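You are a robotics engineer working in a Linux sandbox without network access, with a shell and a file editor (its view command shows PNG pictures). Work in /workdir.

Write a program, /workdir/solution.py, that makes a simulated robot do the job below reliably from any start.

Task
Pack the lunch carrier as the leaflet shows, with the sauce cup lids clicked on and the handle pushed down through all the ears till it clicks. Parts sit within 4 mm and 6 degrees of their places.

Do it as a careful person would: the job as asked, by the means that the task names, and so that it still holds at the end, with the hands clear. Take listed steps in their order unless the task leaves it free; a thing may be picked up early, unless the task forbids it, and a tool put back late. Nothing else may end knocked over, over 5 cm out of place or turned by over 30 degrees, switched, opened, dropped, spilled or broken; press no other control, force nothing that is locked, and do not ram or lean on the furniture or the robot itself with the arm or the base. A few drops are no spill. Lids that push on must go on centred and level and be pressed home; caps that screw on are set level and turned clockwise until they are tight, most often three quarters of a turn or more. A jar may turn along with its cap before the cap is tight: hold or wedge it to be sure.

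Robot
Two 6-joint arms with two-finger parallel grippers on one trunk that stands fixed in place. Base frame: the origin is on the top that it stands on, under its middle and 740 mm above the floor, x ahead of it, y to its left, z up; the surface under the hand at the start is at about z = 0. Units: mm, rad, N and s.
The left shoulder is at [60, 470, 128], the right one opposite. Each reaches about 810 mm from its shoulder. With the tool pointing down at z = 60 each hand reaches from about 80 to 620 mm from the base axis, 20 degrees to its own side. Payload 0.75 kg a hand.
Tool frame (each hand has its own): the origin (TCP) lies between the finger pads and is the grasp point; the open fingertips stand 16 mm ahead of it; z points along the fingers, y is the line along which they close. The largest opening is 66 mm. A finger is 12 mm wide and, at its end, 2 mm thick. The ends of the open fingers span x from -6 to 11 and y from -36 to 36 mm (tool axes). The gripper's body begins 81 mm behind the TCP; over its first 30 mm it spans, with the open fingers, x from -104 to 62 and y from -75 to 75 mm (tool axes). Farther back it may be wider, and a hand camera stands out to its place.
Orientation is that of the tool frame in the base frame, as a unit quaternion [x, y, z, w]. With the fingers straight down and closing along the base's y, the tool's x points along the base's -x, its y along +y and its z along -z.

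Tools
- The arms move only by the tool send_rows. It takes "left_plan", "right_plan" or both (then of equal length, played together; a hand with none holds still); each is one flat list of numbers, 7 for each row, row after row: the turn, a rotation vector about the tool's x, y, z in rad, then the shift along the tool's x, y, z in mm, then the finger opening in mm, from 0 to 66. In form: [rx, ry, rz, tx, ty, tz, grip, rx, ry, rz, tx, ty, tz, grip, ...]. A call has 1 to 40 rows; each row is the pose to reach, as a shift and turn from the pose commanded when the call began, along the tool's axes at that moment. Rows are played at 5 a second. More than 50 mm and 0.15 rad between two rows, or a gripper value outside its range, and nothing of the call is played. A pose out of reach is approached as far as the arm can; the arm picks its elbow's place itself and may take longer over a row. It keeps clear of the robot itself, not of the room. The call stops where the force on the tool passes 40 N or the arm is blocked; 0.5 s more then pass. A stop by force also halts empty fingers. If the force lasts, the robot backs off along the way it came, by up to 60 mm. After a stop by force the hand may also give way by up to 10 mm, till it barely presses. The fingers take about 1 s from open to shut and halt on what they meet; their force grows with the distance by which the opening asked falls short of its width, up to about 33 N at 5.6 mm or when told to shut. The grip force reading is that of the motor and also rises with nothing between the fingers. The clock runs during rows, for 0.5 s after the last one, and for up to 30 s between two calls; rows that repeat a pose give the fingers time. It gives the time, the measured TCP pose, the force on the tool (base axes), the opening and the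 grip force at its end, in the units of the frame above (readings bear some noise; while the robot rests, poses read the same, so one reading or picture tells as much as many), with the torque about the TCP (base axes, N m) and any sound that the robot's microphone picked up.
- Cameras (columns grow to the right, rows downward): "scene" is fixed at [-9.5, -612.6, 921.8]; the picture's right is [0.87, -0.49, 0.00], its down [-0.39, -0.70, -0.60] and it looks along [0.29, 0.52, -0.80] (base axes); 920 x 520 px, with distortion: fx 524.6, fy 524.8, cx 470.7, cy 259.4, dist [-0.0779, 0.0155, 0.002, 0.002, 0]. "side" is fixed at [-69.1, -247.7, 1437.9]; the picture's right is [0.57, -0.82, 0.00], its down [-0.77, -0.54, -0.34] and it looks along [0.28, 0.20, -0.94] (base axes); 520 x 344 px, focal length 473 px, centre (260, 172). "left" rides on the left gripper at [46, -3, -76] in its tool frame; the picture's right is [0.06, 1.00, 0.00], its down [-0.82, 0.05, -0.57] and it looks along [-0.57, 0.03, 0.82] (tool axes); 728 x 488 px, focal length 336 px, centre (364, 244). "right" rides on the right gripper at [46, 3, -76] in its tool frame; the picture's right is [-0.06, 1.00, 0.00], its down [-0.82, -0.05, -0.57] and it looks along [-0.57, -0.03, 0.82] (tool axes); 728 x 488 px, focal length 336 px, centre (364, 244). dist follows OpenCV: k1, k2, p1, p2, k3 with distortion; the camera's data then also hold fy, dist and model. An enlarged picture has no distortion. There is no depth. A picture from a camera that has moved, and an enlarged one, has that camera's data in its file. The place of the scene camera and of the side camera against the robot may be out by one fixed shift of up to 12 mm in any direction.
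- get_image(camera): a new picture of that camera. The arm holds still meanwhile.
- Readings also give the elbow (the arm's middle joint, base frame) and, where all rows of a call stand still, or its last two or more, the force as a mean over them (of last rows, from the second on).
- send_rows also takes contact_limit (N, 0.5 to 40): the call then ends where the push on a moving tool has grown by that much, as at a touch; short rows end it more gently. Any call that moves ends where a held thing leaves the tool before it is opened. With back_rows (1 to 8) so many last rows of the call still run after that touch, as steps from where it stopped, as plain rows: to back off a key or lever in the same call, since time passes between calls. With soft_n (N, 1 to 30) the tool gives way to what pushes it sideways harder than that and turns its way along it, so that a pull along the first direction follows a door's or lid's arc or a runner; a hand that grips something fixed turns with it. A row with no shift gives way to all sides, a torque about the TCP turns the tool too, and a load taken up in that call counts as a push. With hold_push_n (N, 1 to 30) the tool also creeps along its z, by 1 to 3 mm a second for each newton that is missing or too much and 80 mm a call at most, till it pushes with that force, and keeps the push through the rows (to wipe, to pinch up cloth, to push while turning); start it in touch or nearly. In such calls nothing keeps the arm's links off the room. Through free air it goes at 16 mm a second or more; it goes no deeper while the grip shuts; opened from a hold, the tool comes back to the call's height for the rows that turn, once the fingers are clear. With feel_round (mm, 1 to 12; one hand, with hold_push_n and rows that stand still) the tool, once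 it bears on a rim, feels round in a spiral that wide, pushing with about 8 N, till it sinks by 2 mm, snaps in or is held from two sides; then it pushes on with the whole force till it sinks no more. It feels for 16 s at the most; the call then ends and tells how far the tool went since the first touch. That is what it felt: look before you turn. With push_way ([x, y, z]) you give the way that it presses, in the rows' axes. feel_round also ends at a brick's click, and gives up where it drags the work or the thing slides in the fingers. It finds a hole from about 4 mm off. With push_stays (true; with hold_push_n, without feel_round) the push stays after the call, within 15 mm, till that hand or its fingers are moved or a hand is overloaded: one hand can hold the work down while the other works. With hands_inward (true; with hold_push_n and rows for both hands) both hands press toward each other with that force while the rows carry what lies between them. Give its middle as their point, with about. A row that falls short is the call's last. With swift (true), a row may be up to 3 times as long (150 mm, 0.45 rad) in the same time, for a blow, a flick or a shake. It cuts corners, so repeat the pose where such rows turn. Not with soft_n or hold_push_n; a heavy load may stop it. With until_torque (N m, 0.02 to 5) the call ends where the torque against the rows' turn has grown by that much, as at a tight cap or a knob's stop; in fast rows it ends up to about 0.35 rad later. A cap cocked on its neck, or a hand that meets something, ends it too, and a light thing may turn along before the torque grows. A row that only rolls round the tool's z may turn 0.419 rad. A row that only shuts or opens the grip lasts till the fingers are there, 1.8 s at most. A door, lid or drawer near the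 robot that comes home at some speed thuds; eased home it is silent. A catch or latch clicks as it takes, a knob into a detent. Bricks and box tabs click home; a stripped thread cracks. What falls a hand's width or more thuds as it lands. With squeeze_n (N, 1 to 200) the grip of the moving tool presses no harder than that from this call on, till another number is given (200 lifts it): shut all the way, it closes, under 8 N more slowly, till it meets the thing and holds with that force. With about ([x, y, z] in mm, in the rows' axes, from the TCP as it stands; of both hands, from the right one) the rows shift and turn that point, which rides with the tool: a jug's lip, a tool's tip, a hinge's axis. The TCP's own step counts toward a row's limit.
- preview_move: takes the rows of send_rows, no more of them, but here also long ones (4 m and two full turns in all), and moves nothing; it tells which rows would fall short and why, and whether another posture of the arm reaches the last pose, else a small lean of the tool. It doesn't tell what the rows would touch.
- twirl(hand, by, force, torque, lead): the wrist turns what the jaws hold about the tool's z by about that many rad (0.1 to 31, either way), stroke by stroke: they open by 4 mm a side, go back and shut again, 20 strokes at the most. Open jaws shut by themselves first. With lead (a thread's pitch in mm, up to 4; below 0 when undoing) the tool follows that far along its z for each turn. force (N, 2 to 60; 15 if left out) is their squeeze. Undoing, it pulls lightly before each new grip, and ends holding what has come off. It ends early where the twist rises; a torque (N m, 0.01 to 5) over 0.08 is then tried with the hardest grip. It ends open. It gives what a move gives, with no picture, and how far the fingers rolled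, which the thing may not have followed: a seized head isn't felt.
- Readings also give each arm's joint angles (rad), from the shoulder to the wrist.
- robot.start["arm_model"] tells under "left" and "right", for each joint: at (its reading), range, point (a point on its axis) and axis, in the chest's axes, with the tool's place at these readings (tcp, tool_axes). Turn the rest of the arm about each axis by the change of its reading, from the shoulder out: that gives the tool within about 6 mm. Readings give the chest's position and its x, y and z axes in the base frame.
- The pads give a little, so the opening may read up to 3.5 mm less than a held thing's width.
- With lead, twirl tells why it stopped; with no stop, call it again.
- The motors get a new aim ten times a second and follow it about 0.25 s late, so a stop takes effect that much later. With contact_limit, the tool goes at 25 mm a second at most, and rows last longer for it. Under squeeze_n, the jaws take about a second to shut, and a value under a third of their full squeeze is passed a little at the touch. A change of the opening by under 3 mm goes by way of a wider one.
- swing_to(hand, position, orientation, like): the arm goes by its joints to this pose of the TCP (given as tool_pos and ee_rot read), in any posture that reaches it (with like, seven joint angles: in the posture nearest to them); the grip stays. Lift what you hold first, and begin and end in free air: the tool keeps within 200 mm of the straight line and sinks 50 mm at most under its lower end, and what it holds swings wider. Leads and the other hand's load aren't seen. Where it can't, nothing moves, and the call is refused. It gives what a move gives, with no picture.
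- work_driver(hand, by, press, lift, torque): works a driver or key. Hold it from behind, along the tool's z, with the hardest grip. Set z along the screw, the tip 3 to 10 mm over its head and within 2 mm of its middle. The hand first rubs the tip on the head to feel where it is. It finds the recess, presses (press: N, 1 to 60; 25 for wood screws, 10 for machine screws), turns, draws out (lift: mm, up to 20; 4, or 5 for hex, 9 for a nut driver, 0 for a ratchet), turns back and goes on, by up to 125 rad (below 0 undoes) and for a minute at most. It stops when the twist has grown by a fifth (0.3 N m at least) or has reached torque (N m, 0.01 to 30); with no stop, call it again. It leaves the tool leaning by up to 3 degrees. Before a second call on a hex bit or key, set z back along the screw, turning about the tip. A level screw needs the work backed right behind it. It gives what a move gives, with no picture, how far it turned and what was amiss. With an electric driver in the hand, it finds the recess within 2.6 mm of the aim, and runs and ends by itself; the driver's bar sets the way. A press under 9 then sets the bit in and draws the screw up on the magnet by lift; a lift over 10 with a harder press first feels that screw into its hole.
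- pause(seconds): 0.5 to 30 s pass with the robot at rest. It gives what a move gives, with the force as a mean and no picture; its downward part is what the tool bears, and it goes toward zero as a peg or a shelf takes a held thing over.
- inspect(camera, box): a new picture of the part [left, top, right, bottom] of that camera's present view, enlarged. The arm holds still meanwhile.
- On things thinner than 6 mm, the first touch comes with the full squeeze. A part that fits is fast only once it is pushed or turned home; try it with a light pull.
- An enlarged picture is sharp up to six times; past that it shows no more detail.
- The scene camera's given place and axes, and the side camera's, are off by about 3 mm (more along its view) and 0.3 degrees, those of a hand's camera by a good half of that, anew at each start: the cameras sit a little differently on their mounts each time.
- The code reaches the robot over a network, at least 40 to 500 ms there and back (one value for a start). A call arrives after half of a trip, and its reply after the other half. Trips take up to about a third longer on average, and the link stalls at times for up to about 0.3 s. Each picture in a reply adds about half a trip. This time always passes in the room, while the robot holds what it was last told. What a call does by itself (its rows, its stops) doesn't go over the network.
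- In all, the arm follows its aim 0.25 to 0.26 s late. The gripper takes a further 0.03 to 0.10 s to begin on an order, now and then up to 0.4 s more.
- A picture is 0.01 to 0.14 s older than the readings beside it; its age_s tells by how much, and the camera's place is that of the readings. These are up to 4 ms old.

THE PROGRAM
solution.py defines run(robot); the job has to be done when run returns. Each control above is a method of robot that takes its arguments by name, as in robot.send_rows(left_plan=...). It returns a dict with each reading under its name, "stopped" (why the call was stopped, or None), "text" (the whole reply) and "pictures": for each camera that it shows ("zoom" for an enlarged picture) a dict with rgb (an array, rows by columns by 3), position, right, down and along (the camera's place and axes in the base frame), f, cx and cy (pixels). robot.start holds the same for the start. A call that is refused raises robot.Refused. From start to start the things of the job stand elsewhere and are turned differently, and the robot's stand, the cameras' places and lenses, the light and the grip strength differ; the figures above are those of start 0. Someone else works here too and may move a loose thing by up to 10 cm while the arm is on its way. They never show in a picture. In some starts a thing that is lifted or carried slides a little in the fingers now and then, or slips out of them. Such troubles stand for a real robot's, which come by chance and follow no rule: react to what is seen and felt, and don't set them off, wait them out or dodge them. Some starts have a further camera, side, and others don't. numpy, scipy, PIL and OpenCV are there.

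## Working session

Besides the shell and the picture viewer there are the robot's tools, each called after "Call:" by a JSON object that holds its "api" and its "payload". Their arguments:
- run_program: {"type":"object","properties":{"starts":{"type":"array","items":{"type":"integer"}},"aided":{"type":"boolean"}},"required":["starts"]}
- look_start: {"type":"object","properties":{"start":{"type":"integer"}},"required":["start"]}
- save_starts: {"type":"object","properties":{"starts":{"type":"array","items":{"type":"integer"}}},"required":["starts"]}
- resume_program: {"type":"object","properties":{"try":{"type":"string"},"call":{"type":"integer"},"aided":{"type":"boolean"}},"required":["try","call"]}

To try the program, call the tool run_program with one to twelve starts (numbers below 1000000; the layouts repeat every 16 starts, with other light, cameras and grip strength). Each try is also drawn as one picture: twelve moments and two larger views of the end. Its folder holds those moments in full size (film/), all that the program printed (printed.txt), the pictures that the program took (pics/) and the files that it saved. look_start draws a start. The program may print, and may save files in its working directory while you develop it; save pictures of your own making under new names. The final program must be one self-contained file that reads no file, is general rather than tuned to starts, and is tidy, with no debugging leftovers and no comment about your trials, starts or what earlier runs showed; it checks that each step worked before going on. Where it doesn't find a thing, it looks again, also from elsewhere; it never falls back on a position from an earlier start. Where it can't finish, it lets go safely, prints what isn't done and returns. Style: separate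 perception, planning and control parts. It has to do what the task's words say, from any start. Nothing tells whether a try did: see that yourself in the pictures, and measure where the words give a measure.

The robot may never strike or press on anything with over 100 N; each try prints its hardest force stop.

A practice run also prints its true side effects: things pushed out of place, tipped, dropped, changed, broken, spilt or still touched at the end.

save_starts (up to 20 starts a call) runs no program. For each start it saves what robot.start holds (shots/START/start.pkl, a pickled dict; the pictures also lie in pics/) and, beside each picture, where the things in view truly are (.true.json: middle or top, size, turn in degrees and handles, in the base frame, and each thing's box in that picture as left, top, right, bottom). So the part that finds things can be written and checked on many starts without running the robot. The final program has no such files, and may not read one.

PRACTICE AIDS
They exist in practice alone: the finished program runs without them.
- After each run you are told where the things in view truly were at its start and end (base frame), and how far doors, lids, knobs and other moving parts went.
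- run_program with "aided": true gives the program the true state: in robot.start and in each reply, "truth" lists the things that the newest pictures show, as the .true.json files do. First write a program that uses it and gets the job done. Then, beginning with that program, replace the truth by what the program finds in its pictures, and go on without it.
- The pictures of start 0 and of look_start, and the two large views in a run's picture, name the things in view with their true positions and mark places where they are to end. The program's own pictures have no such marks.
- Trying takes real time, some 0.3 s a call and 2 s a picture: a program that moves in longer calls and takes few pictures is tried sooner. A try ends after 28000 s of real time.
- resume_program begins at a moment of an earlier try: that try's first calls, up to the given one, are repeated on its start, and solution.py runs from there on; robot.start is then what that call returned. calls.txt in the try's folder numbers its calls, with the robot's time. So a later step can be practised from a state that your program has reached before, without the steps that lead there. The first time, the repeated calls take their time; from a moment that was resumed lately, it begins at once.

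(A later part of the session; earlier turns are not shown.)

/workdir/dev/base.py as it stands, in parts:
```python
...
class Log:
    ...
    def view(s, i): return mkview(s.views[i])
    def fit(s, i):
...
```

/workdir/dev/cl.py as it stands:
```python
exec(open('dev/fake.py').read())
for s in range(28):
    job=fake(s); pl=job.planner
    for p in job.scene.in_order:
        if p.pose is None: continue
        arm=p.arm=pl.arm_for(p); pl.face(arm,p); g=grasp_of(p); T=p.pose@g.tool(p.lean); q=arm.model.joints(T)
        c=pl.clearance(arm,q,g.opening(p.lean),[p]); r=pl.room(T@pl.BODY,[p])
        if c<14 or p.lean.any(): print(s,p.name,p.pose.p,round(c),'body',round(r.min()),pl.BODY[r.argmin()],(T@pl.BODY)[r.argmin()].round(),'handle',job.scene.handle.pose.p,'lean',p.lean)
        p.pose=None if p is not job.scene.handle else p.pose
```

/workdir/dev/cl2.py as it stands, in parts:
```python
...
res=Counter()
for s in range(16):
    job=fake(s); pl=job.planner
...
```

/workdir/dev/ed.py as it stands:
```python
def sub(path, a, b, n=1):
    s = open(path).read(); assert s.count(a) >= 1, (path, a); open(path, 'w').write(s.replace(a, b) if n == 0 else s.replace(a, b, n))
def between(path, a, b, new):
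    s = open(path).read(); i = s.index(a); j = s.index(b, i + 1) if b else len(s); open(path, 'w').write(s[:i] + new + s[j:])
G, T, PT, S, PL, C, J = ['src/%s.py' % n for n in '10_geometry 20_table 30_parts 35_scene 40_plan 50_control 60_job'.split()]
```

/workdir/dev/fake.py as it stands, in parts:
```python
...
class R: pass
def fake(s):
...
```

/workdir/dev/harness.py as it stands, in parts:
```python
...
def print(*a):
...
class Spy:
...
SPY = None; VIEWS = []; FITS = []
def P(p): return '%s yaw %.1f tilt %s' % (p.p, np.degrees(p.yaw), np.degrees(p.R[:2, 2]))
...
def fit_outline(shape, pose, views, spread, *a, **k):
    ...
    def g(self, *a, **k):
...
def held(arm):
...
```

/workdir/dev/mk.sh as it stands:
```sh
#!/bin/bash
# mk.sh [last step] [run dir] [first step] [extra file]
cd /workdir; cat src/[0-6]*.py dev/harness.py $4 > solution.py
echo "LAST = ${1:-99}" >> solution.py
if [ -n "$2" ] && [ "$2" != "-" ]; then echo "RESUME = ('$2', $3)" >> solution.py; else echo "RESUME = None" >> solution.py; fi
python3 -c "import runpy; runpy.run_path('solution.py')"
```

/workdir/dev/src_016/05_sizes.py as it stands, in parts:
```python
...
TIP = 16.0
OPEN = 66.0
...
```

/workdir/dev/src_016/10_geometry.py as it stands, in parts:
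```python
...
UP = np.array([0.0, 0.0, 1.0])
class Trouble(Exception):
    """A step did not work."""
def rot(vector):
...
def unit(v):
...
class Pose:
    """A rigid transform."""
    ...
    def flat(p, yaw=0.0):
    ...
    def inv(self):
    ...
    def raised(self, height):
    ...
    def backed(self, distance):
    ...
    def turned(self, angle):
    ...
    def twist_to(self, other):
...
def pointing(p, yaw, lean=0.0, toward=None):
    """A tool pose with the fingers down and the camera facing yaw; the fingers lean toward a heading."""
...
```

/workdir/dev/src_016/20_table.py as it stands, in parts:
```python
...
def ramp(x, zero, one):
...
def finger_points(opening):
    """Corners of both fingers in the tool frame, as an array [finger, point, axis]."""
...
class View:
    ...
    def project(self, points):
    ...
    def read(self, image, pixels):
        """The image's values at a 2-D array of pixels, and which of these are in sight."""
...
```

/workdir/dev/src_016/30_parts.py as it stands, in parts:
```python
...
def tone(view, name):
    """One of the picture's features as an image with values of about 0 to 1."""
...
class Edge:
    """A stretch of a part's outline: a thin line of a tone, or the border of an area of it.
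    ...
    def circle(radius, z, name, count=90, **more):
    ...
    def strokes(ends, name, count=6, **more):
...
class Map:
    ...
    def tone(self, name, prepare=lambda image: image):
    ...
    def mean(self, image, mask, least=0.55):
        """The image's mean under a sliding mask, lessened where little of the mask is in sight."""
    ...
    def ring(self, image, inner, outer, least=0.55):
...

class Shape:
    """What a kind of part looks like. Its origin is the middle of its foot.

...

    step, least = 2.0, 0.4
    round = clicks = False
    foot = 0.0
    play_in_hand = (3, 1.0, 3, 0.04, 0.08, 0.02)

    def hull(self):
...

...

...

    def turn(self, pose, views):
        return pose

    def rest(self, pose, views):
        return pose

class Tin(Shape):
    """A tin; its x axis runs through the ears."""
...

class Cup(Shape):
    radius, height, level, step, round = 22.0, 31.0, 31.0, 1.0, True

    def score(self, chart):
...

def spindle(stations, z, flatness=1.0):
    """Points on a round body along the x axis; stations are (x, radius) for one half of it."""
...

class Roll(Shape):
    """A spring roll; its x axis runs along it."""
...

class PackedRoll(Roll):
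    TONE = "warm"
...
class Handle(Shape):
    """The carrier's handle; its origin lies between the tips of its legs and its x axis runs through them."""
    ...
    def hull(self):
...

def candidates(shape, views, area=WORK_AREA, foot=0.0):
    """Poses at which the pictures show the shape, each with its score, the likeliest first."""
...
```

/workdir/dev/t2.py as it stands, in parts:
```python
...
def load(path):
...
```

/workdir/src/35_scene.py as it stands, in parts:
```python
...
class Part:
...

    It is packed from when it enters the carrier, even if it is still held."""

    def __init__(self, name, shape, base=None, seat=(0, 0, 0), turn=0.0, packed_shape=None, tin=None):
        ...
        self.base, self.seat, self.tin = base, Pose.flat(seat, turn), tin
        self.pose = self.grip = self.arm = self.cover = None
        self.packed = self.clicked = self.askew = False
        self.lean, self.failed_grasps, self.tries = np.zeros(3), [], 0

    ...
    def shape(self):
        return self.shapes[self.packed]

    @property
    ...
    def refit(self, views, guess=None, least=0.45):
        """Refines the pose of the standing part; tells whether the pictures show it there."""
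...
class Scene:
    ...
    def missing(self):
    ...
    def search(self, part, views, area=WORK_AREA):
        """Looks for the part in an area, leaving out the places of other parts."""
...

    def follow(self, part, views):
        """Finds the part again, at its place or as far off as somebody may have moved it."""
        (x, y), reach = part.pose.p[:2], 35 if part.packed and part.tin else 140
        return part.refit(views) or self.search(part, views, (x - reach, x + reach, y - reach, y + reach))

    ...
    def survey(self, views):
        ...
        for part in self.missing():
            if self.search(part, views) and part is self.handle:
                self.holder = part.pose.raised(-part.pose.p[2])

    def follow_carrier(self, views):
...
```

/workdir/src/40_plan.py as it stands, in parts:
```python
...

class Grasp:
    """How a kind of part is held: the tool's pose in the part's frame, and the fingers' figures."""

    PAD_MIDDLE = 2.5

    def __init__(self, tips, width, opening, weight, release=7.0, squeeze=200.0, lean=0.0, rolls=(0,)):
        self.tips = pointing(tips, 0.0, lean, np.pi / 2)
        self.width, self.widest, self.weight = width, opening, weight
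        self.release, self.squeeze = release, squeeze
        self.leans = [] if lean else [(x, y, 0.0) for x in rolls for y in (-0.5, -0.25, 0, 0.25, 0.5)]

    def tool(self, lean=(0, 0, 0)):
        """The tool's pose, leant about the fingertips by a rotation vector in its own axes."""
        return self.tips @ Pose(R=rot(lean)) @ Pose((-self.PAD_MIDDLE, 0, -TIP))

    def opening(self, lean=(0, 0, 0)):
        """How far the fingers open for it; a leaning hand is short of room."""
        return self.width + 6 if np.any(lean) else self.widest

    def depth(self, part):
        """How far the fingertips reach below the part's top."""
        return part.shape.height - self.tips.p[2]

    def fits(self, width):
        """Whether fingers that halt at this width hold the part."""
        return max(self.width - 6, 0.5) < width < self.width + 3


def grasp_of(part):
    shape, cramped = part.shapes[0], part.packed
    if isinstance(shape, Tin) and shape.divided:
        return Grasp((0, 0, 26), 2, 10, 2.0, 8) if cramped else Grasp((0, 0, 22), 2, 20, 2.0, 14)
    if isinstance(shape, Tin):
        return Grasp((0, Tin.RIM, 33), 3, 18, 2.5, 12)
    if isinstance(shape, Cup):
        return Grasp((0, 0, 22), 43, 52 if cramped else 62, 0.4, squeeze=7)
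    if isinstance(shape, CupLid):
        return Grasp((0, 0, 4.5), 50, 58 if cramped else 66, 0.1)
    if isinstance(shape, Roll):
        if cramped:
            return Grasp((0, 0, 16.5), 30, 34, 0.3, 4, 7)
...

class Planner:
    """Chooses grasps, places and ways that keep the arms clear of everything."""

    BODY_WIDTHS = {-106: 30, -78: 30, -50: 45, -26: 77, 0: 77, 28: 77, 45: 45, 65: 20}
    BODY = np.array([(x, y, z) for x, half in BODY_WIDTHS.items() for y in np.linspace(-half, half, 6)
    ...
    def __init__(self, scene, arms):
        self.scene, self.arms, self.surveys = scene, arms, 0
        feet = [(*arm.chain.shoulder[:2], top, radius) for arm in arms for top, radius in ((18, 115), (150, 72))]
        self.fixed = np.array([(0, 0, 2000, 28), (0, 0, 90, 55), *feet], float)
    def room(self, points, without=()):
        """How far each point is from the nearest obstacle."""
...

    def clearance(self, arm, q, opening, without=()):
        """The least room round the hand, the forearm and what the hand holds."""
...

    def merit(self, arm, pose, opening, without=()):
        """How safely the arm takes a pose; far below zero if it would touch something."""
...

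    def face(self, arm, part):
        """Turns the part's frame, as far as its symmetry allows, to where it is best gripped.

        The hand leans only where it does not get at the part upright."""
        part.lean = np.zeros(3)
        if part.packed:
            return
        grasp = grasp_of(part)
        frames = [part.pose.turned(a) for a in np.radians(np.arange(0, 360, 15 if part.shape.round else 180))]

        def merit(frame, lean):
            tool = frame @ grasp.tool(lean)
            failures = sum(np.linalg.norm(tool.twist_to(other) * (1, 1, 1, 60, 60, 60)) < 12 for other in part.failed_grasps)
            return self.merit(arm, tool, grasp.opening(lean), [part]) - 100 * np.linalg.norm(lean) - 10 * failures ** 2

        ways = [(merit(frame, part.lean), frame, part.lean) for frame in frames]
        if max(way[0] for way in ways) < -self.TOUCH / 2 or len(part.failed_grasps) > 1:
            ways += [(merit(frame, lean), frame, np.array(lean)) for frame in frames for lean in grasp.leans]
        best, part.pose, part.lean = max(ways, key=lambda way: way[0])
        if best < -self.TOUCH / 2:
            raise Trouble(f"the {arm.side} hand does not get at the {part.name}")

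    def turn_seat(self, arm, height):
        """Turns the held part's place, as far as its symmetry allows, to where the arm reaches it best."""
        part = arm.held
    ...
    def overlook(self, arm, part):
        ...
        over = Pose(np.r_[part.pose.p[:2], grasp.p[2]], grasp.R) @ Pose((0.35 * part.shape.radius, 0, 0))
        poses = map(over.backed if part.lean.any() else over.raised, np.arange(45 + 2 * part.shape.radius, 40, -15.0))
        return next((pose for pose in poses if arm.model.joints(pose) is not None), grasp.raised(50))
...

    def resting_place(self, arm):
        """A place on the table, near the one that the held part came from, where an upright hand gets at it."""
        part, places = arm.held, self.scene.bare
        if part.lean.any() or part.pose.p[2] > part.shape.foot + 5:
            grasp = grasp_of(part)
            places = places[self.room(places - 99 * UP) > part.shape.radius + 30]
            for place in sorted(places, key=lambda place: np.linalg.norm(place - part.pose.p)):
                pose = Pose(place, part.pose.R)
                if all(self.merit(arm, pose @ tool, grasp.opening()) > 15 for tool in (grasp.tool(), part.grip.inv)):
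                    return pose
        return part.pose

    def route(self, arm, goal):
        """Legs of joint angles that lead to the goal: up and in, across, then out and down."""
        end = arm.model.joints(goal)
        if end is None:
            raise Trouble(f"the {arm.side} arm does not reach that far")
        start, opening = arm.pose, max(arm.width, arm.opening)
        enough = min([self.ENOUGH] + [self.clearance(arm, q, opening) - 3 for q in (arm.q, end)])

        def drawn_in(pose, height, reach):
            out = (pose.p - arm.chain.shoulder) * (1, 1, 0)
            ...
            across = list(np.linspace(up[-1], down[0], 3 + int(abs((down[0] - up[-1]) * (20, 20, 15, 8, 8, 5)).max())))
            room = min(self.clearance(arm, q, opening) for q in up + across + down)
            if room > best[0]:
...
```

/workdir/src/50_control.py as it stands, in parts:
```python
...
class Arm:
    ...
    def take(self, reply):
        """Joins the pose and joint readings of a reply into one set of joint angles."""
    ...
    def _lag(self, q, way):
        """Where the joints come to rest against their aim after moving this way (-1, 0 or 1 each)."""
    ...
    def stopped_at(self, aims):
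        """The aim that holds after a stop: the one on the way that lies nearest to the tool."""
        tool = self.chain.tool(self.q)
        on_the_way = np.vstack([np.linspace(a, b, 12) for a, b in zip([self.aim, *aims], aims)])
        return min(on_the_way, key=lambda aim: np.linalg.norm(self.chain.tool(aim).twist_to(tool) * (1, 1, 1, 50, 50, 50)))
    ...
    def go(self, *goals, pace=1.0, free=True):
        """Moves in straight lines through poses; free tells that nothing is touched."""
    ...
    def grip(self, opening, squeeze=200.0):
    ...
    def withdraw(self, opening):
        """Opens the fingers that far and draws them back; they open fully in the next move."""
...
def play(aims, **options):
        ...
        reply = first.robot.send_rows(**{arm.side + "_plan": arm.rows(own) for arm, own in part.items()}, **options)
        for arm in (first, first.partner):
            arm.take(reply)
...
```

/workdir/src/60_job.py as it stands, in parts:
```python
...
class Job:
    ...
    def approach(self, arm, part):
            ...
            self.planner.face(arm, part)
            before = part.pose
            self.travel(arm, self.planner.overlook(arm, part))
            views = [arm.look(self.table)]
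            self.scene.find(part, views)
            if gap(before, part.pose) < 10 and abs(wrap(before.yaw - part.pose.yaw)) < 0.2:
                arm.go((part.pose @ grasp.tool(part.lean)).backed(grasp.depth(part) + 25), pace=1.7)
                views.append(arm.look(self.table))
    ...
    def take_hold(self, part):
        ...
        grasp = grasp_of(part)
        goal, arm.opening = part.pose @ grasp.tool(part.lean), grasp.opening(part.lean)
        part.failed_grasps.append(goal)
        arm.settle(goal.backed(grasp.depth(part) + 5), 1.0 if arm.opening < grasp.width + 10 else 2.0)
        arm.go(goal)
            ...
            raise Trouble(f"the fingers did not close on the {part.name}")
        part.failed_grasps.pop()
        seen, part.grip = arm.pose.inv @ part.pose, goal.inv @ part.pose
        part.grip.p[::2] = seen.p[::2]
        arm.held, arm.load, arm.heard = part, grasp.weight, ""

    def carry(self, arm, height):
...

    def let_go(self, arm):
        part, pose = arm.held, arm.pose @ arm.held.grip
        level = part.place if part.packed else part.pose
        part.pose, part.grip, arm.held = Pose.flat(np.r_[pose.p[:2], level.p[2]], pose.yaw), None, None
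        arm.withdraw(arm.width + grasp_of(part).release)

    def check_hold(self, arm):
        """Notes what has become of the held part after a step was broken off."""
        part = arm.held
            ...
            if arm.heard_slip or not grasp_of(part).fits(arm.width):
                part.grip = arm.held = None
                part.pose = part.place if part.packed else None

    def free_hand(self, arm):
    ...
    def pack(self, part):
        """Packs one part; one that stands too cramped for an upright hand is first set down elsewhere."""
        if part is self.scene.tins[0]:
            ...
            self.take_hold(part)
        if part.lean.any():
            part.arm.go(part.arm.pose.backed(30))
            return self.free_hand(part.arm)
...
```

View /workdir/view/a.png

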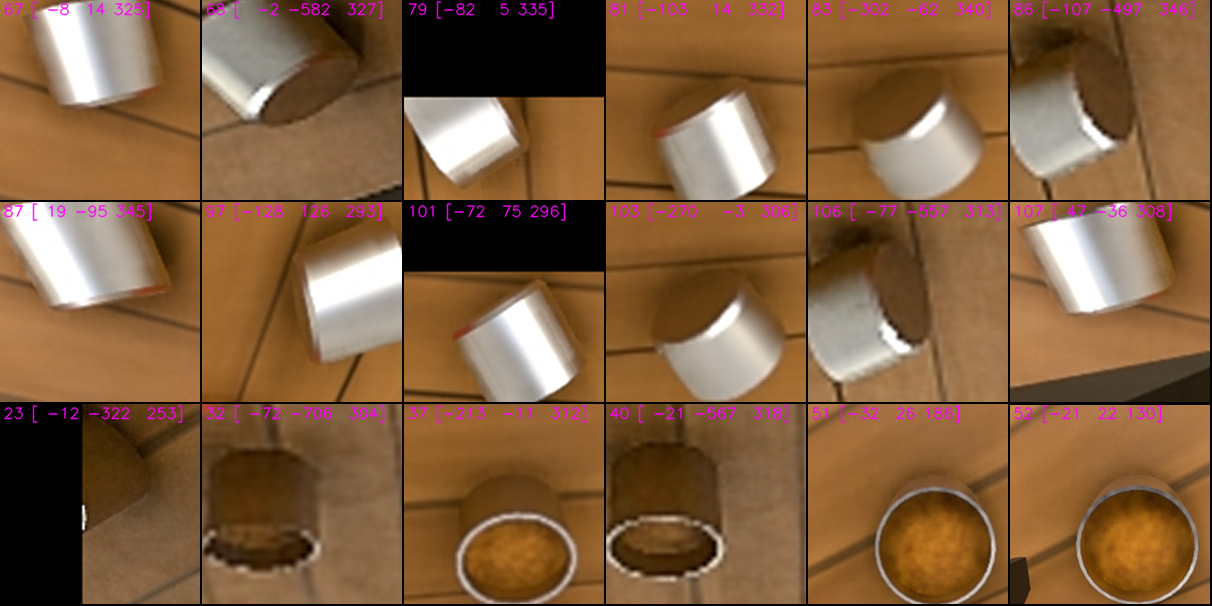

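```bash
cd /workdir && python3 - <<'E'
exec(open('dev/ed.py').read())
sub(PT, """    round = clicks = False
    foot = 0.0
""", """    round = clicks = False
    foot, upsets = 0.0, ()
""")
sub(PT, """    def turn(self, pose, views):
        return pose

    def rest""", """    def like_turns(self):
        \"\"\"Turns about the upright that leave it as it is.\"\"\"
        return np.radians(np.arange(0, 360, 15 if self.round else 180))

    def turn(self, pose, views):
        return pose

    def rest""")
s = open(PT).read()
i = s.index("def spindle"); j = s.index("class Roll(Shape)")
sp = s[i:j]; s = s[:i] + s[j:]
s = s.replace("class Shape:", sp + "class Shape:")
s = s.replace("class Cup(Shape):\n    radius, height, level, step, round = 22.0, 31.0, 31.0, 1.0, True\n", '''class LyingCup(Shape):
    """A cup on its side, whose wall mirrors the ceiling in a band; its x axis runs from the mouth to the bottom."""

    radius, height, level, step = 27.0, 43.0, 40.0, 1.0
    WALL, END = 21.0, 15.3
    BODY = spindle([(END, WALL)], WALL)

    def like_turns(self):
        return [0.0]

    def score(self, chart):
        pale = chart.tone("pale")
        return chart.ring(pale, 0, 13, 0.7) - chart.ring(pale, 29, 35, 0.2), None

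    def outline(self, eye):
        middle, edges = np.arctan2(eye[1], eye[2] - self.WALL) / 2, []
        for sign in (-1, 1):
            angles = middle + sign * np.linspace(-0.82, 0.82, 24)
            arc = np.c_[np.full(24, sign * self.END), self.WALL * np.sin(angles), self.WALL * (1 + np.cos(angles))]
            edges += [Edge(arc[3:-3], unit(np.gradient(arc, axis=0))[3:-3], "pale"),
                      Edge.strokes([arc[-1] * [(0.7, 1, 1), (-0.7, 1, 1)]], "pale", least=0.08)]
        return edges

    def turn(self, pose, views):
        """The pose turned to fit the band, with the plainer end as the bottom."""
        def mouth(turned, view):
            disc = self.BODY[:32] * (1, 0.75, 0.75) + UP * self.WALL / 4
            values, seen = view.read(tone(view, "steel"), view.project(turned @ disc)[None])
            facing = -unit(turned.inv @ view.pose.p - disc.mean(0))[0]
            return seen.all() * ramp(facing, 0.25, 0.6) * np.clip(values.std() / values.mean() - 0.2, -0.1, 0.1)

        fits = [fit_outline(self, pose.turned(turn), views, (4, 4, 0.1, 1e-4, 1e-4, 0.2)) for turn in np.arange(0, 3.1, 0.35)]
        pose = max(fits, key=lambda fit: fit[1])[0]
        return max((pose, pose.turned(np.pi)), key=lambda turned: sum(mouth(turned, view) for view in views))


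class UpturnedCup(Shape):
    radius, height, level, step, round = 22.0, 31.0, 31.0, 1.0, True
    BODY = np.vstack([Edge.circle(21.0, z, "", 32).points for z in (0, 31)])

    def score(self, chart):
        pale = chart.tone("pale")
        return chart.ring(pale, 0, 18, 0.7) - chart.ring(pale, 25, 31, 0.2), None

    def outline(self, eye):
        return [Edge.circle(20.0, self.height, "pale", 60)]


class Cup(Shape):
    radius, height, level, step, round = 22.0, 31.0, 31.0, 1.0, True
    upsets = (UpturnedCup(), LyingCup())
''')
s = s.replace('''class PackedRoll(Roll):''', '''class RollOnEdge(Roll):
    height, level = 30.0, 17.0
    BODY = (Roll.BODY - 12.5 * UP)[:, [0, 2, 1]] + 15 * UP


class PackedRoll(Roll):''')
s = s.replace("    foot, upsets = 0.0, ()\n", "    foot = 0.0\n").replace("    upsets = (UpturnedCup(), LyingCup())\n", "")
s = s.replace("def candidates(", "UPSETS = {Cup: (UpturnedCup(), LyingCup()), Roll: (RollOnEdge(),)}\n\n\ndef candidates(")
open(PT, 'w').write(s)

sub(S, "It is packed from when it enters the carrier, even if it is still held.", "It is packed from when it enters the carrier, even if it is still held.\n    After a fall it may be upset, which is the shape that it then shows.")
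sub(S, "self.pose = self.grip = self.arm = self.cover = None", "self.pose = self.grip = self.arm = self.cover = self.upset = None")
sub(S, "        return self.shapes[self.packed]\n", "        return self.upset or self.shapes[self.packed]\n")
sub(S, """        return part.refit(views) or self.search(part, views, (x - reach, x + reach, y - reach, y + reach))""",
 """        area = (x - reach, x + reach, y - reach, y + reach)
        return part.refit(views) or not part.upset and self.search(part, views, area)""")
sub(S, """            if self.search(part, views) and part is self.handle:
                self.holder = part.pose.raised(-part.pose.p[2])
""", """            for upset in (None, *UPSETS.get(type(part.shapes[0]), ())) if part.arm else [None]:
                part.upset = upset
                if self.search(part, views):
                    break
                part.upset = None
        if self.handle.pose and not self.handle.grip and not self.handle.packed:
            self.holder = self.handle.pose.raised(-Handle.foot)
""")

between(PL, "class Grasp:", "class Planner:", '''class Grasp:
    """How a kind of part is held: the tool's pose in the part's frame, and the fingers' figures.

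    A lean is a pair of turns about the fingertips, round the tool's x and y. An upset part is taken
    with one of the leans and is the right way up, or falls so, at the lean called righting."""

    PAD_MIDDLE = 2.5
    SOME = (0, -0.25, 0.25, -0.47, 0.47)

    def __init__(self, tips, width, opening, weight, release=7.0, squeeze=200.0, leans=((0,), SOME), righting=None):
        self.tips, self.width, self.widest, self.weight = np.array(tips, float), width, opening, weight
        self.release, self.squeeze, self.righting = release, squeeze, righting
        self.leans = [(x, y) for x in leans[0] for y in leans[1]]

    def tool(self, lean=None):
        x, y = lean or self.leans[0]
        return pointing(self.tips, 0.0) @ Pose(R=rot((x, 0, 0)) @ rot((0, y, 0))) @ Pose((-self.PAD_MIDDLE, 0, -TIP))

    def opening(self, lean=None):
        """How far the fingers open for it; a hand that leans otherwise than usual is short of room."""
        return self.width + 6 if lean else self.widest

    def fits(self, width):
        """Whether fingers that halt at this width hold the part."""
        return max(self.width - 6, 0.5) < width < self.width + 3


def grasp_of(part):
    shape, cramped = part.upset or part.shapes[0], part.packed
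    if isinstance(shape, LyingCup):
        return Grasp((2, 0, 15), 43, 62, 0.4, 18, 12, (Grasp.SOME, (-0.55, -0.25, 0)), righting=(0, 1.0))
    if isinstance(shape, UpturnedCup):
        return Grasp((4, 0, 11), 43, 62, 0.4, 6, 12, ((0,), (-0.55,)), righting=(0, 1.0))
    if isinstance(shape, RollOnEdge):
        return Grasp((0, 0, 16.5), 30, 37, 0.3, 4, 12, ((0.75,), (0,)), righting=(-0.8, 0))
    if isinstance(shape, Tin) and shape.divided:
        return Grasp((0, 0, 26), 2, 10, 2.0, 8) if cramped else Grasp((0, 0, 22), 2, 20, 2.0, 14)
    if isinstance(shape, Tin):
        return Grasp((0, Tin.RIM, 33), 3, 18, 2.5, 12)
    if isinstance(shape, Cup):
        return Grasp((0, 0, 22), 43, 52 if cramped else 62, 0.4, squeeze=7)
    if isinstance(shape, CupLid):
        return Grasp((0, 0, 4.5), 50, 58 if cramped else 66, 0.1)
    if isinstance(shape, Roll) and cramped:
        return Grasp((0, 0, 16.5), 30, 34, 0.3, 4, 7)
    if isinstance(shape, Roll):
        return Grasp((0, 0, 12.5), 30, 42, 0.3, 4, 12, (Grasp.SOME, Grasp.SOME))
    if isinstance(shape, TinLid):
        return Grasp((0, 0, 19), 24, 50, 1.0, 20)
    lean = 0.6 * part.arm.outward
    return Grasp((0, 13 * np.sin(lean), shape.level - 13 * np.cos(lean)), 18, 50, 1.2, 25, leans=((-lean,), (0,)))


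''')
between(PL, "    BODY_WIDTHS", "    ENOUGH", "")
sub(PL, "class Planner:", '''def hand_points(opening):
    """Points on the gripper's body and fingers in the tool frame."""
    rails = max(44 + opening / 2, 62)
    widths = {-106: 30, -78: 30, -50: 45, -26: rails, 0: rails, 28: rails, 45: 45, 65: 20}
    body = [(x, y, z) for x, half in widths.items() for y in np.linspace(-half, half, 6) for z in (-78, -110, -145)]
    return np.vstack([body, *finger_points(opening)])


class Planner:''')
between(PL, "    def clearance(", "    def merit(", '''    def clearance(self, arm, q, opening, without=(), floor=-np.inf):
        """The least room round the hand, the forearm and what the hand holds."""
        tool, (elbow, wrist) = arm.model.tool(q), arm.chain.frames(q)[1][[2, 4]]
        points = tool @ np.vstack([hand_points(opening)] + ([arm.held.grip @ arm.held.shape.hull()] if arm.held else []))
        return min(self.room(points, without).min(), points[:, 2].min() - floor,
                   self.room(np.linspace(wrist, elbow, 8)[:5], without).min() - 40)

''')
between(PL, "    def face(", "    def turn_seat", '''    def face(self, arm, part):
        """Turns the part's frame, as far as its symmetry allows, to where it is best gripped.

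        The part is given a lean only where the hand does not get at it in the usual way."""
        part.lean = None
        if part.packed:
            return
        grasp = grasp_of(part)
        frames = [part.pose.turned(turn) for turn in part.shape.like_turns()]

        def way(frame, lean):
            tool = frame @ grasp.tool(lean)
            failures = sum(np.linalg.norm(tool.twist_to(other) * (1, 1, 1, 60, 60, 60)) < 12 for other in part.failed_grasps)
            unusual = np.linalg.norm(grasp.tool().twist_to(grasp.tool(lean))[3:])
            return self.merit(arm, tool, grasp.opening(lean), [part]) - 100 * unusual - 10 * failures ** 2, frame, lean

        ways = [way(frame, None) for frame in frames]
        if max(merit for merit, _, _ in ways) < -self.TOUCH / 2 or len(part.failed_grasps) > 1:
            ways += [way(frame, lean) for frame in frames for lean in grasp.leans[1:]]
        merit, part.pose, part.lean = max(ways, key=lambda way: way[0])
        if merit < -self.TOUCH / 2:
            raise Trouble(f"the {arm.side} hand does not get at the {part.name}")

''')
sub(PL, "poses = map(over.backed if part.lean.any() else over.raised,", "poses = map(over.raised if part is self.scene.handle else over.backed,")
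between(PL, "    def resting_place", "    def route(", '''    def resting_place(self, arm):
        """A pose on the table at which to let go of the held part, so that it can be taken in the usual way."""
        part, grasp, attitude = arm.held, grasp_of(arm.held), Pose()
        if not part.upset and not part.lean and part.pose.p[2] < part.shape.foot + 5:
            return part.pose
        if part.upset:
            attitude = grasp.tool(grasp.righting) @ part.grip
            attitude = attitude.raised(2.5 - (attitude @ part.shape.BODY)[:, 2].min())

        def merit(frame):
            tools = (pointing(grasp.tips + TIP * UP, 0.0), attitude @ part.grip.inv)
            return min(self.merit(arm, frame @ tool, OPEN) for tool in tools)

        places = self.scene.bare[self.room(self.scene.bare - 99 * UP) > part.shape.radius + 30]
        for place in sorted(places, key=lambda place: np.linalg.norm(place - part.pose.p)):
            frame = max((Pose.flat(place, part.pose.yaw + turn) for turn in np.arange(0, 6.2, 0.785)), key=merit)
            if merit(frame) > 20:
                return frame @ attitude
        return part.pose

''')
sub(PL, "[self.clearance(arm, q, opening) - 3 for q in (arm.q, end)]", "[self.clearance(arm, q, opening, floor=0) - 3 for q in (arm.q, end)]")
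sub(PL, "min(self.clearance(arm, q, opening) for q in up + across + down)", "min(self.clearance(arm, q, opening, floor=0) for q in up + across + down)")
sub(S, "self.lean, self.failed_grasps, self.tries = np.zeros(3), [], 0", "self.lean, self.failed_grasps, self.tries = None, [], 0")
sub(J, "grasp.depth(part) + 25", "part.shape.height - grasp.tips[2] + 25")
sub(J, "grasp.depth(part) + 5", "part.shape.height - grasp.tips[2] + 5")
sub(J, "        part.failed_grasps.pop()\n", """        part.failed_grasps.pop()
        if type(part.shape) is Roll and not part.lean and arm.width < grasp.width - 3:
            part.upset = RollOnEdge()
            raise Trouble(f"the {part.name} stands on its edge")
""")
sub(J, "        if part.lean.any():\n", "        if part.lean or part.upset:\n")
sub(J, "one that stands too cramped for an upright hand is first set down elsewhere.", "one that is upset or stands too cramped is first set down elsewhere.")
between(J, "    def let_go", "    def check_hold", '''    def let_go(self, arm):
        part, pose, opening = arm.held, arm.pose @ arm.held.grip, arm.width + grasp_of(arm.held).release
        level = part.place.p[2] if part.packed else part.shape.foot
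        part.pose = Pose.flat(np.r_[pose.p[:2], level], pose.yaw)
        part.grip = part.upset = arm.held = None
        arm.withdraw(opening)

''')
sub(J, "                part.grip = arm.held = None\n", "                part.grip = part.upset = arm.held = None\n")
E
cat > dev/foot.py <<'E'
exec(open('dev/base.py').read())
rows=[]
for d in sorted(glob.glob('runs/020*')+glob.glob('runs/016*')):
    L=pickle.load(open(d+'/log.pkl','rb'))['log']
    for n,name,kw,r in L:
        if name!='send_rows': continue
        for s,y in (('left',470),('right',-470)):
            T=Pose(r[s+'_tool_pos'],Rotation.from_quat(r[s+'_ee_rot']).as_matrix()); P=T@hand_points(r[s+'_width']); P=P[(P[:,2]<200)&(P[:,2]>60)]
            if len(P):
                D=np.hypot(P[:,0]-60,P[:,1]-y); rows.append((round(D.min()),round(P[D.argmin(),2]),(T.inv@P[D.argmin()]).round().tolist(),d[5:],n,'reach' in r['text']))
rows.sort(); seen={}
for r in rows:
    seen[r[3]]=seen.get(r[3],0)+1
    if r[0]<115 and (seen[r[3]]<3 or r[-1]): print(r)
E
python3 dev/foot.py; python3 - <<'E'
exec(open('dev/fake.py').read())
job=fake(0); p=job.scene.handle; p.arm=job.arms[1]; l=-0.6
a=grasp_of(p).tool(); b=pointing((0, 13 * np.sin(l), 184.5 - 13 * np.cos(l)),0,l,np.pi/2)@Pose((-2.5,0,-16)); print(a.twist_to(b))
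p=job.scene.in_order[1]; p.upset=LyingCup(); g=grasp_of(p); A=g.tool(g.righting)@g.tool().inv; print(A.R[:,0], (g.tool(g.righting)@hand_points(43))[:,2].min(), (g.tool()@hand_points(43))[:,2].min())
p.upset=RollOnEdge(); g=grasp_of(p); print([(g.tool(l)@hand_points(37))[:,2].min() for l in (None,g.righting)], [(g.tool(l)@hand_points(37)[:144])[:,2].min() for l in (None,g.righting)])
E
```

```text
(73, 198, [65.0, -4.0, -78.0], '016_start21', 158, False)
(80, 193, [65.0, 12.0, -78.0], '020_start22', 148, False)
(85, 136, [65.0, 4.0, -78.0], '016_start21', 155, False)
(89, 176, [65.0, 12.0, -145.0], '020_start22', 154, False)
(89, 198, [65.0, 20.0, -78.0], '016_start15', 159, False)
(93, 197, [65.0, -12.0, -78.0], '020_start27', 152, False)
(96, 184, [65.0, 20.0, -110.0], '016_start15', 168, False)
(96, 197, [65.0, -4.0, -78.0], '016_start11', 150, False)
(97, 161, [-0.0, -77.0, -78.0], '020_start23', 303, False)
(97, 168, [0.0, 77.0, -78.0], '020_start23', 317, False)
(104, 170, [65.0, -20.0, -145.0], '020_start18', 211, False)
(104, 171, [65.0, -20.0, -145.0], '020_start18', 210, False)
(105, 167, [65.0, -4.0, -145.0], '016_start11', 158, False)
(105, 186, [65.0, -12.0, -110.0], '020_start27', 161, False)
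(110, 161, [0.0, 62.0, -78.0], '020_start23', 320, True)
(111, 153, [0.0, -62.0, -78.0], '020_start23', 306, True)
(114, 197, [65.0, 20.0, -78.0], '020_start25', 146, False)
[0. 0. 0. 0. 0. 0.]
[ 0.02  0.   -1.  ] -25.511185100051627 11.863876626416044
[np.float64(2.526405419521648), np.float64(1.794200136559784)] [np.float64(42.67633117268076), np.float64(37.155674997413385)]
```

```bash
cd /workdir && python3 - <<'E'
exec(open('dev/ed.py').read())
sub(PL, "Grasp((2, 0, 15), 43, 62, 0.4, 18, 12, (Grasp.SOME, (-0.55, -0.25, 0)), righting=(0, 1.0))", "Grasp((-2, 0, 15), 43, 62, 0.4, 18, 12, (Grasp.SOME, (0.55, 0.25, 0)), righting=(0, -1.0))")
sub(PL, "Grasp((4, 0, 11), 43, 62, 0.4, 6, 12, ((0,), (-0.55,)), righting=(0, 1.0))", "Grasp((-4, 0, 11), 43, 62, 0.4, 6, 12, ((0,), (0.55,)), righting=(0, -1.0))")
sub(PT, "its x axis runs from the mouth to the bottom", "its x axis points out of its mouth")
sub(PT, "disc = self.BODY[:32] *", "disc = self.BODY[32:] *")
sub(PT, "facing = -unit(", "facing = unit(")
sub(PL, "((18, 115), (150, 72))", "((18, 115), (170, 104))")
sub('dev/cl.py', "r=pl.room(T@pl.BODY,[p])", "pl.BODY=hand_points(g.opening(p.lean)); r=pl.room(T@pl.BODY,[p])"); sub('dev/cl.py', "p.lean.any()", "p.lean"); sub('dev/cl2.py', "p.lean.any()", "p.lean"); sub('dev/cl.py','range(28)','range(16)')
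E
python3 dev/cl.py; python3 dev/cl2.py; grep -h "stopped in" runs/016_start16/log.txt | grep "#" | sed -n 2,3p | cut -c1-320
```

```text
0 spring roll [ 353. -212.    0.] 9 body 9 [-26. -65. -78.] [ 422. -195.  106.] handle [ 446. -195.   10.] lean None
2 spring roll [ 147. -329.    0.] -1 body -1 [ 65. -20. -78.] [ 100. -374.  106.] handle [ 416. -135.   10.] lean None
3 spring roll [ 215. -376.    0.] 13 body 13 [ 65. -20. -78.] [ 154. -400.  106.] handle [ 444. -175.   10.] lean None
5 sauce cup lid [ 86. 321.   0.] 10 body 10 [ 65.  -4. -78.] [ 76. 357. 111.] handle [ 475. -168.   10.] lean (0, 0.25)
6 sauce cup lid [173. 361.   0.] 15 body 15 [ 65.  12. -78.] [152. 394. 111.] handle [ 397. -184.   10.] lean (0, 0.25)
6 spring roll [ 144. -322.    0.] 5 body 5 [ 45.  45. -78.] [ 106. -371.  106.] handle [ 397. -184.   10.] lean None
11 sauce cup lid [141. 327.   0.] -1 body -1 [ 65. -20. -78.] [127. 391.  99.] handle [ 457. -171.   10.] lean None
13 spring roll [  57. -104.    0.] 8 body 8 [-25.  52. -62.] [ 41. -47.  90.] handle [ 438. -151.   10.] lean None
15 sauce cup lid [110. 309.   0.] 2 body 2 [ 65.  -4. -78.] [ 88. 368.  98.] handle [423. -66.  10.] lean None
(0.25, 0) -3.924712111756264
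[(('cream tin', 'ok'), 65), (('sauce cup', 'ok'), 135), (('sauce cup lid', 'lean'), 5), (('sauce cup lid', 'ok'), 111), (('spring roll', 'lean'), 6), (('spring roll', 'ok'), 152), (('teal tin', 'ok'), 66), (('tin lid', 'ok'), 87), (('yellow tin', 'lean'), 2), (('yellow tin', 'ok'), 27)]
   #269 stops so far: 1, the hardest at 40 N | stopped in row 9 (right hand): the force on the tool passed its limit at 40 N (the readings are from after the stop); the commanded pose is now the measured one
   #275 stops so far: 2, the hardest at 40 N | stopped in row 9 (right hand): the force on the tool passed its limit at 40 N (the readings are from after the stop); the commanded pose is now the measured one
```

```bash
cd /workdir && python3 - <<'E'
exec(open('dev/ed.py').read())
sub(PL, "((18, 115), (170, 104))", "((18, 115), (170, 82))")
sub(PL, "failed_grasps", "tried_grasps", 0); sub(S, "failed_grasps", "tried_grasps", 0)
sub(J, "        part.failed_grasps.append(goal)\n", "")
sub(J, "part.failed_grasps.pop()", "part.tried_grasps.clear()")
sub(J, "            before = part.pose\n", "            before = part.pose\n            part.tried_grasps.append(before @ grasp.tool(part.lean))\n")
sub(J, "        goal, arm.opening = part.pose @ grasp.tool(part.lean), grasp.opening(part.lean)\n", "        goal = part.pose @ grasp.tool(part.lean)\n        arm.grip(grasp.opening(part.lean))\n")
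sub(C, "        tool = self.chain.tool(self.q)\n        on_the_way", "        tool = self.chain.tool(self.q - self._lag(self.q, np.zeros(6, int)))\n        on_the_way")
between(C, "        for arm in (first, first.partner):", "def follow", '''        stopped = reply["stopped"] or "out of reach" in reply["text"] and "a pose is out of reach"
        for arm in (first, first.partner):
            arm.take(reply)
        for arm, own in part.items():
            arm.aim = arm.q if "now the measured one" in reply["text"] else arm.stopped_at(own) if stopped else own[-1]
            arm.heard += reply["text"]
        if stopped:
            raise Trouble(stopped)


''')
E
python3 dev/cl.py | grep -v None; cat > dev/x.py <<'E'
# fixture: knock things over first, then let the job find and right them
_adv2 = Job.advance
FIX = [(1, UpturnedCup(), 0.0), (2, UpturnedCup(), 2.0), (6, RollOnEdge(), 0.0)]
def adv2(job):
    if job.table and not job.scene.missing() and not job.troubled and not getattr(job, 'fixed', 0):
        job.fixed = 1
        for k, shape, turn in FIX:
            part = job.scene.in_order[k]; normal = part.shape
            fake = copy.copy(shape); fake.outline = normal.outline; fake.__dict__ = dict(fake.__dict__)
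            print('FIXTURE', part.name, SPY.n)
            part.upset = fake
            job.take_hold(part); part.arm.go(part.arm.pose.backed(30))
            part.pose = part.pose.turned(turn)
            job.free_hand(part.arm)
        for f in FITS: f['shape'][1].pop('outline', None)
        for k, _, _ in FIX: job.scene.in_order[k].pose = None
    _adv2(job)
Job.advance = adv2
_pack = Job.pack
def pack(job, part):
    ups = [p for p in job.scene.in_order if p.upset]
    if not ups: raise Enough
    print('UPSET', [(p.name, type(p.upset).__name__, P(p.pose)) for p in ups]); _pack(job, ups[0])
    job.approach(ups[0].arm, ups[0])
Job.pack = pack
E
dev/mk.sh 99 - 0 dev/x.py
```

```text
(no output)
```

Call:
{"api": "run_program", "payload": {"starts": [31,32], "aided": true}}

```text
start 31: the program ran to its end; ended at 411 s after 210 calls; force stops 0; side effects: none; picture: runs/021_start31/film.png
truly, at the start (base frame, mm): teal tin middle [220.0, 35.0, 26.0], turned -42.0 degrees; cream tin middle [221.0, 222.0, 26.0], turned 82.0 degrees; yellow tin middle [423.0, 127.0, 26.0], turned 171.0 degrees; tin lid middle [463.0, -246.0, 17.0], turned 7.0 degrees; sauce cup middle [291.0, 454.0, 16.0], turned 11.0 degrees; spring roll middle [182.0, -233.0, 13.0], turned 1.0 degrees; sauce cup middle [392.0, 338.0, 16.0], turned 88.0 degrees; spring roll middle [319.0, -287.0, 13.0], turned -8.0 degrees; sauce cup lid middle [418.0, 430.0, 6.0], turned 157.0 degrees; sauce cup lid middle [110.0, 309.0, 6.0], turned 92.0 degrees; carrier handle middle [423.0, -66.0, 107.0], turned -77.0 degrees
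truly, at the end (base frame, mm): teal tin middle [220.0, 35.0, 26.0], turned -42.0 degrees; cream tin middle [221.0, 222.0, 26.0], turned 82.0 degrees; yellow tin middle [423.0, 127.0, 26.0], turned 171.0 degrees; tin lid middle [463.0, -246.0, 17.0], turned 7.0 degrees; sauce cup middle [299.0, 474.0, 21.0], turned -148.0 degrees; spring roll middle [182.0, -233.0, 13.0], turned 1.0 degrees; sauce cup middle [373.0, 278.0, 21.0], turned -49.0 degrees; spring roll middle [323.0, -283.0, 14.0], turned 171.0 degrees; sauce cup lid middle [418.0, 430.0, 6.0], turned 157.0 degrees; sauce cup lid middle [110.0, 309.0, 6.0], turned 92.0 degrees; carrier handle middle [423.0, -66.0, 107.0], turned -77.0 degrees; square dish middle [257.0, -145.0, 4.0], turned -90.0 degrees; handle holder middle [426.0, -65.0, 25.0], turned -77.0 degrees
Trying again: not to be seen: sauce cup, sauce cup
Trying again: not to be seen: sauce cup, sauce cup
Trying again: the left hand does not get at the sauce cup
Trying again: the left hand does not get at the sauce cup
Trying again: the left hand does not get at the sauce cup
Trying again: the left hand does not get at the sauce cup
Trying again: the left hand does not get at the sauce cup
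Trying again: the left hand does not get at the sauce cup
Trying again: the left hand does not get at the sauce cup
Trying again: the left hand does not get at the sauce cup
Trying again: the left hand does not get at the sauce cup
Trying again: the left hand does not get at the sauce cup
Trying again: the left hand does not get at the sauce cup
Trying again: the left hand does not get at the sauce cup
Stopped: the left hand does not get at the sauce cup. Not done: teal tin, sauce cup, sauce cup, sauce cup lid, sauce cup lid, cream tin, spring roll, 
sur sur rec sur rec sur 1 rec 1 rec 1 rec 1 rec 1 rec 1 rec 1 rec 1 rec 1 rec 1 rec 1 rec 1 rec 1 | calls 210 real 610

start 32: the program ran to its end; ended at 1517 s after 774 calls; force stops 0; side effects: none; picture: runs/021_start32/film.png
truly, at the start (base frame, mm): teal tin middle [260.0, -72.0, 26.0], turned -88.0 degrees; cream tin middle [165.0, 95.0, 26.0], turned -6.0 degrees; yellow tin middle [456.0, 54.0, 26.0], turned 3.0 degrees; tin lid middle [348.0, -469.0, 17.0], turned 148.0 degrees; sauce cup middle [366.0, 218.0, 16.0], turned -105.0 degrees; spring roll middle [118.0, -153.0, 13.0], turned -95.0 degrees; sauce cup middle [269.0, 288.0, 16.0], turned -45.0 degrees; spring roll middle [353.0, -212.0, 13.0], turned -100.0 degrees; sauce cup lid middle [400.0, 394.0, 6.0], turned 11.0 degrees; sauce cup lid middle [497.0, 193.0, 6.0], turned 117.0 degrees; carrier handle middle [446.0, -195.0, 107.0], turned -82.0 degrees; square dish middle [257.0, -245.0, 4.0], turned -90.0 degrees; leaflet middle [665.0, 182.0, 133.0], turned -87.0 degrees; handle holder middle [449.0, -195.0, 25.0], turned -82.0 degrees
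truly, at the end (base frame, mm): teal tin middle [260.0, -72.0, 26.0], turned -88.0 degrees; cream tin middle [165.0, 95.0, 26.0], turned -6.0 degrees; yellow tin middle [456.0, 54.0, 26.0], turned 3.0 degrees; tin lid middle [348.0, -469.0, 17.0], turned 148.0 degrees; sauce cup middle [329.0, 162.0, 16.0], turned -121.0 degrees; spring roll middle [114.0, -157.0, 15.0], turned -51.0 degrees; sauce cup middle [275.0, 294.0, 21.0], turned -172.0 degrees; spring roll middle [353.0, -212.0, 13.0], turned -100.0 degrees; sauce cup lid middle [400.0, 394.0, 6.0], turned 11.0 degrees; sauce cup lid middle [497.0, 193.0, 6.0], turned 117.0 degrees; carrier handle middle [446.0, -195.0, 107.0], turned -82.0 degrees; square dish middle [257.0, -245.0, 4.0], turned -90.0 degrees; handle holder middle [449.0, -195.0, 25.0], turned -82.0 degrees
Trying again: not to be seen: sauce cup
Trying again: not to be seen: sauce cup
Trying again: not to be seen: sauce cup
Trying again: not to be seen: sauce cup
Trying again: not to be seen: sauce cup
Trying again: the sauce cup is not to be seen
Trying again: the sauce cup is not to be seen
Trying again: the sauce cup is not to be seen
Trying again: the sauce cup is not to be seen
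Trying again: not to be seen: sauce cup
Trying again: the sauce cup is not to be seen
Trying again: the sauce cup is not to be seen
Trying again: not to be seen: sauce cup
Trying again: not to be seen: sauce cup
Stopped: the right hand does not get at the sauce cup. Not done: teal tin, sauce cup, sauce cup, sauce cup lid, sauce cup lid, cream tin, spring roll,
sur sur rec sur rec sur rec sur rec sur rec sur 1 rec sur 1 rec sur 1 rec sur 1 rec sur rec sur 1 rec sur 1 1 rec sur rec sur rec sur 1 | calls 774 real 2074
```

```bash
cd /workdir; cat > dev/chg.py <<'E'
# chg.py run name... : truth changes at rest
exec(open('dev/base.py').read())
L=Log(sys.argv[1]); seen=[]
for n,name,kw,r in L.log:
    for t in r.get('truth') or []:
        k=(t['name'],[int(c) for c in t['centre']],int(t['yaw']),t['tilt'])
        if t['name'] in sys.argv[2:] and not any(o[0]==k[0] and np.abs(np.subtract(o[1],k[1])).max()<3 and abs(o[3]-k[3])<4 for o in seen): seen.append(k); print(n,*k)
E
for s in 31 32; do python3 dev/chg.py 021_$s "sauce cup" "spring roll" | tr '\n' ';' | sed 's/sauce //g; s/spring //g'; echo; grep -E "FIXT|UPSET|grip #" runs/021_start$s/log.txt | uniq | cut -c1-260 | head -16; done
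```

```text
1 cup [291, 454, 16] 11 0;1 roll [182, -233, 13] 1 0;1 cup [392, 338, 16] 88 0;1 roll [319, -287, 13] -8 0;47 cup [402, 327, 41] 88 0;48 cup [374, 277, 85] -43 87;50 cup [375, 275, 71] -44 88;51 cup [375, 275, 60] -45 88;52 cup [375, 275, 52] -45 88;53 cup [375, 275, 42] -45 88;54 cup [375, 275, 32] -45 89;55 cup [375, 275, 22] -45 89;57 cup [373, 278, 21] -49 87;68 cup [304, 463, 41] 12 0;69 cup [294, 469, 89] -167 89;70 cup [294, 470, 72] -167 89;71 cup [295, 471, 62] -167 89;72 cup [295, 471, 53] -167 89;73 cup [296, 473, 43] -165 88;74 cup [296, 473, 34] -165 88;75 cup [297, 474, 24] -164 88;77 cup [299, 474, 21] -148 86;91 roll [321, -278, 14] -7 10;92 roll [318, -297, 32] -7 23;93 roll [320, -280, 72] 152 107;94 roll [321, -279, 72] 171 112;95 roll [321, -279, 55] 172 112;96 roll [321, -279, 45] 172 112;97 roll [321, -279, 36] 172 112;98 roll [321, -279, 26] 171 112;99 roll [322, -280, 16] 171 112;100 roll [325, -277, 16] 171 113;101 roll [325, -275, 16] 171 108;102 roll [323, -283, 14] 171 138;
FIXTURE sauce cup 33
   grip #43 left width 62.2 force 0.1
   grip #46 left width 42.2 force 9.7
   grip #56 left width 48.1 force 0.2
FIXTURE sauce cup 57
   grip #64 left width 62.2 force 0.1
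   grip #67 left width 42.2 force 10.0
   grip #76 left width 48.1 force 0.3
FIXTURE spring roll 77
   grip #88 right width 37.0 force 0.0
   grip #91 right width 24.1 force 9.7
   grip #101 right width 26.3 force 5.2
UPSET [('sauce cup', 'UpturnedCup', '[568.6   5.6   0. ] yaw -0.0 tilt [0. 0.]'), ('sauce cup', 'LyingCup', '[382.3 274.    0. ] yaw -144.6 tilt [0. 0.]')]
UPSET [('sauce cup', 'UpturnedCup', '[568.6   5.6   0. ] yaw 150.0 tilt [0. 0.]'), ('sauce cup', 'LyingCup', '[382.3 274.    0. ] yaw -144.6 tilt [0. 0.]')]
    print('UPSET', [(p.name, type(p.upset).__name__, P(p.pose)) for p in ups]); _pack(job, ups[0])
1 cup [366, 218, 16] -105 0;1 roll [118, -153, 13] -95 0;1 cup [269, 288, 16] -45 0;1 roll [353, -212, 13] -100 0;48 cup [379, 227, 39] -105 0;49 cup [360, 212, 89] 164 89;50 cup [361, 213, 72] 164 89;51 cup [362, 213, 63] 164 89;52 cup [362, 213, 53] 163 89;53 cup [362, 213, 43] 164 89;54 cup [362, 213, 34] 164 89;55 cup [363, 213, 24] 164 89;56 cup [360, 214, 22] 161 87;69 cup [273, 304, 41] -45 0;70 cup [273, 295, 90] -171 89;71 cup [273, 295, 73] -171 89;72 cup [273, 294, 63] -172 89;73 cup [273, 294, 53] -171 89;74 cup [274, 294, 43] -172 89;75 cup [275, 294, 33] -172 89;76 cup [275, 294, 23] -172 89;94 roll [113, -153, 13] -94 5;95 roll [133, -154, 35] -94 5;96 roll [123, -203, 70] -10 38;97 roll [145, -176, 92] -99 79;98 roll [117, -157, 78] -49 93;99 roll [115, -156, 60] -49 93;100 roll [119, -157, 60] -49 94;101 roll [119, -157, 49] -50 94;102 roll [118, -157, 40] -49 93;103 roll [117, -157, 31] -49 93;104 roll [116, -157, 21] -49 93;105 roll [116, -155, 15] -51 92;325 cup [357, 217, 21] 156 88;326 cup [350, 203, 44] 155 88;327 cup [357, 200, 104] -146 174;328 cup [362, 200, 81] -145 176;329 cup [362, 200, 63] -145 176;331 cup [361, 199, 54] -145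 176;332 cup [360, 199, 44] -145 176;333 cup [360, 199, 35] -145 176;334 cup [359, 199, 26] -145 176;335 cup [358, 199, 17] -145 177;388 cup [368, 212, 39] -145 180;389 cup [343, 184, 87] -37 91;391 cup [340, 185, 69] -39 91;392 cup [341, 185, 59] -40 91;393 cup [341, 184, 50] -40 91;394 cup [341, 184, 41] -40 91;395 cup [341, 184, 30] -40 91;396 cup [341, 184, 22] -41 91;397 cup [341, 185, 22] -59 87;489 cup [351, 198, 46] -61 86;490 cup [342, 186, 82] -146 175;492 cup [342, 185, 65] -146 174;493 cup [341, 185, 55] -147 174;494 cup [341, 185, 46] -147 174;495 cup [341, 185, 36] -146 174;496 cup [340, 186, 26] -147 174;497 cup [341, 185, 18] -147 174;583 cup [337, 185, 16] -146 180;584 cup [348, 197, 39] -145 180;585 cup [341, 149, 87] -38 91;587 cup [341, 149, 71] -39 91;588 cup [341, 149, 62] -39 91;589 cup [341, 149, 52] -40 91;590 cup [342, 149, 42] -40 91;591 cup [341, 149, 33] -40 91;592 cup [341, 148, 22] -41 91;593 cup [344, 148, 22] -74 87;643 cup [342, 151, 22] -62 86;644 cup [330, 140, 45] -63 86;645 cup [325, 164, 102] -123 1;646 cup [329, 163, 80] -121 2;647 cup [329, 163, 63] -121 2;649 cup [328, 161, 54] -121 2;650 cup [328, 161, 44] -122 2;651 cup [329, 162, 35] -121 2;652 cup [329, 162, 25] -122 2;653 cup [329, 163, 16] -122 1;
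FIXTURE sauce cup 33
   grip #44 left width 62.0 force 0.1
   grip #47 left width 42.0 force 9.2
   grip #56 left width 48.0 force 0.2
FIXTURE sauce cup 57
   grip #65 left width 62.0 force 0.0
   grip #68 left width 42.1 force 9.5
   grip #77 left width 48.1 force 0.0
FIXTURE spring roll 78
   grip #89 right width 37.0 force 0.0
   grip #94 right width 27.3 force 10.0
   grip #106 right width 31.9 force 1.6
UPSET [('sauce cup', 'LyingCup', '[358.6 222.5   0. ] yaw -119.4 tilt [0. 0.]'), ('sauce cup', 'LyingCup', '[273.1 299.4   0. ] yaw -61.7 tilt [0. 0.]'), ('spring roll', 'RollOnEdge', '[ 118.5 -152.6    0. ] yaw 128.8 tilt [0. 0.]')]
   grip #322 left width 62.0 force 0.2
   grip #325 left width 42.2 force 9.3
   grip #336 left width 60.2 force 0.0
```

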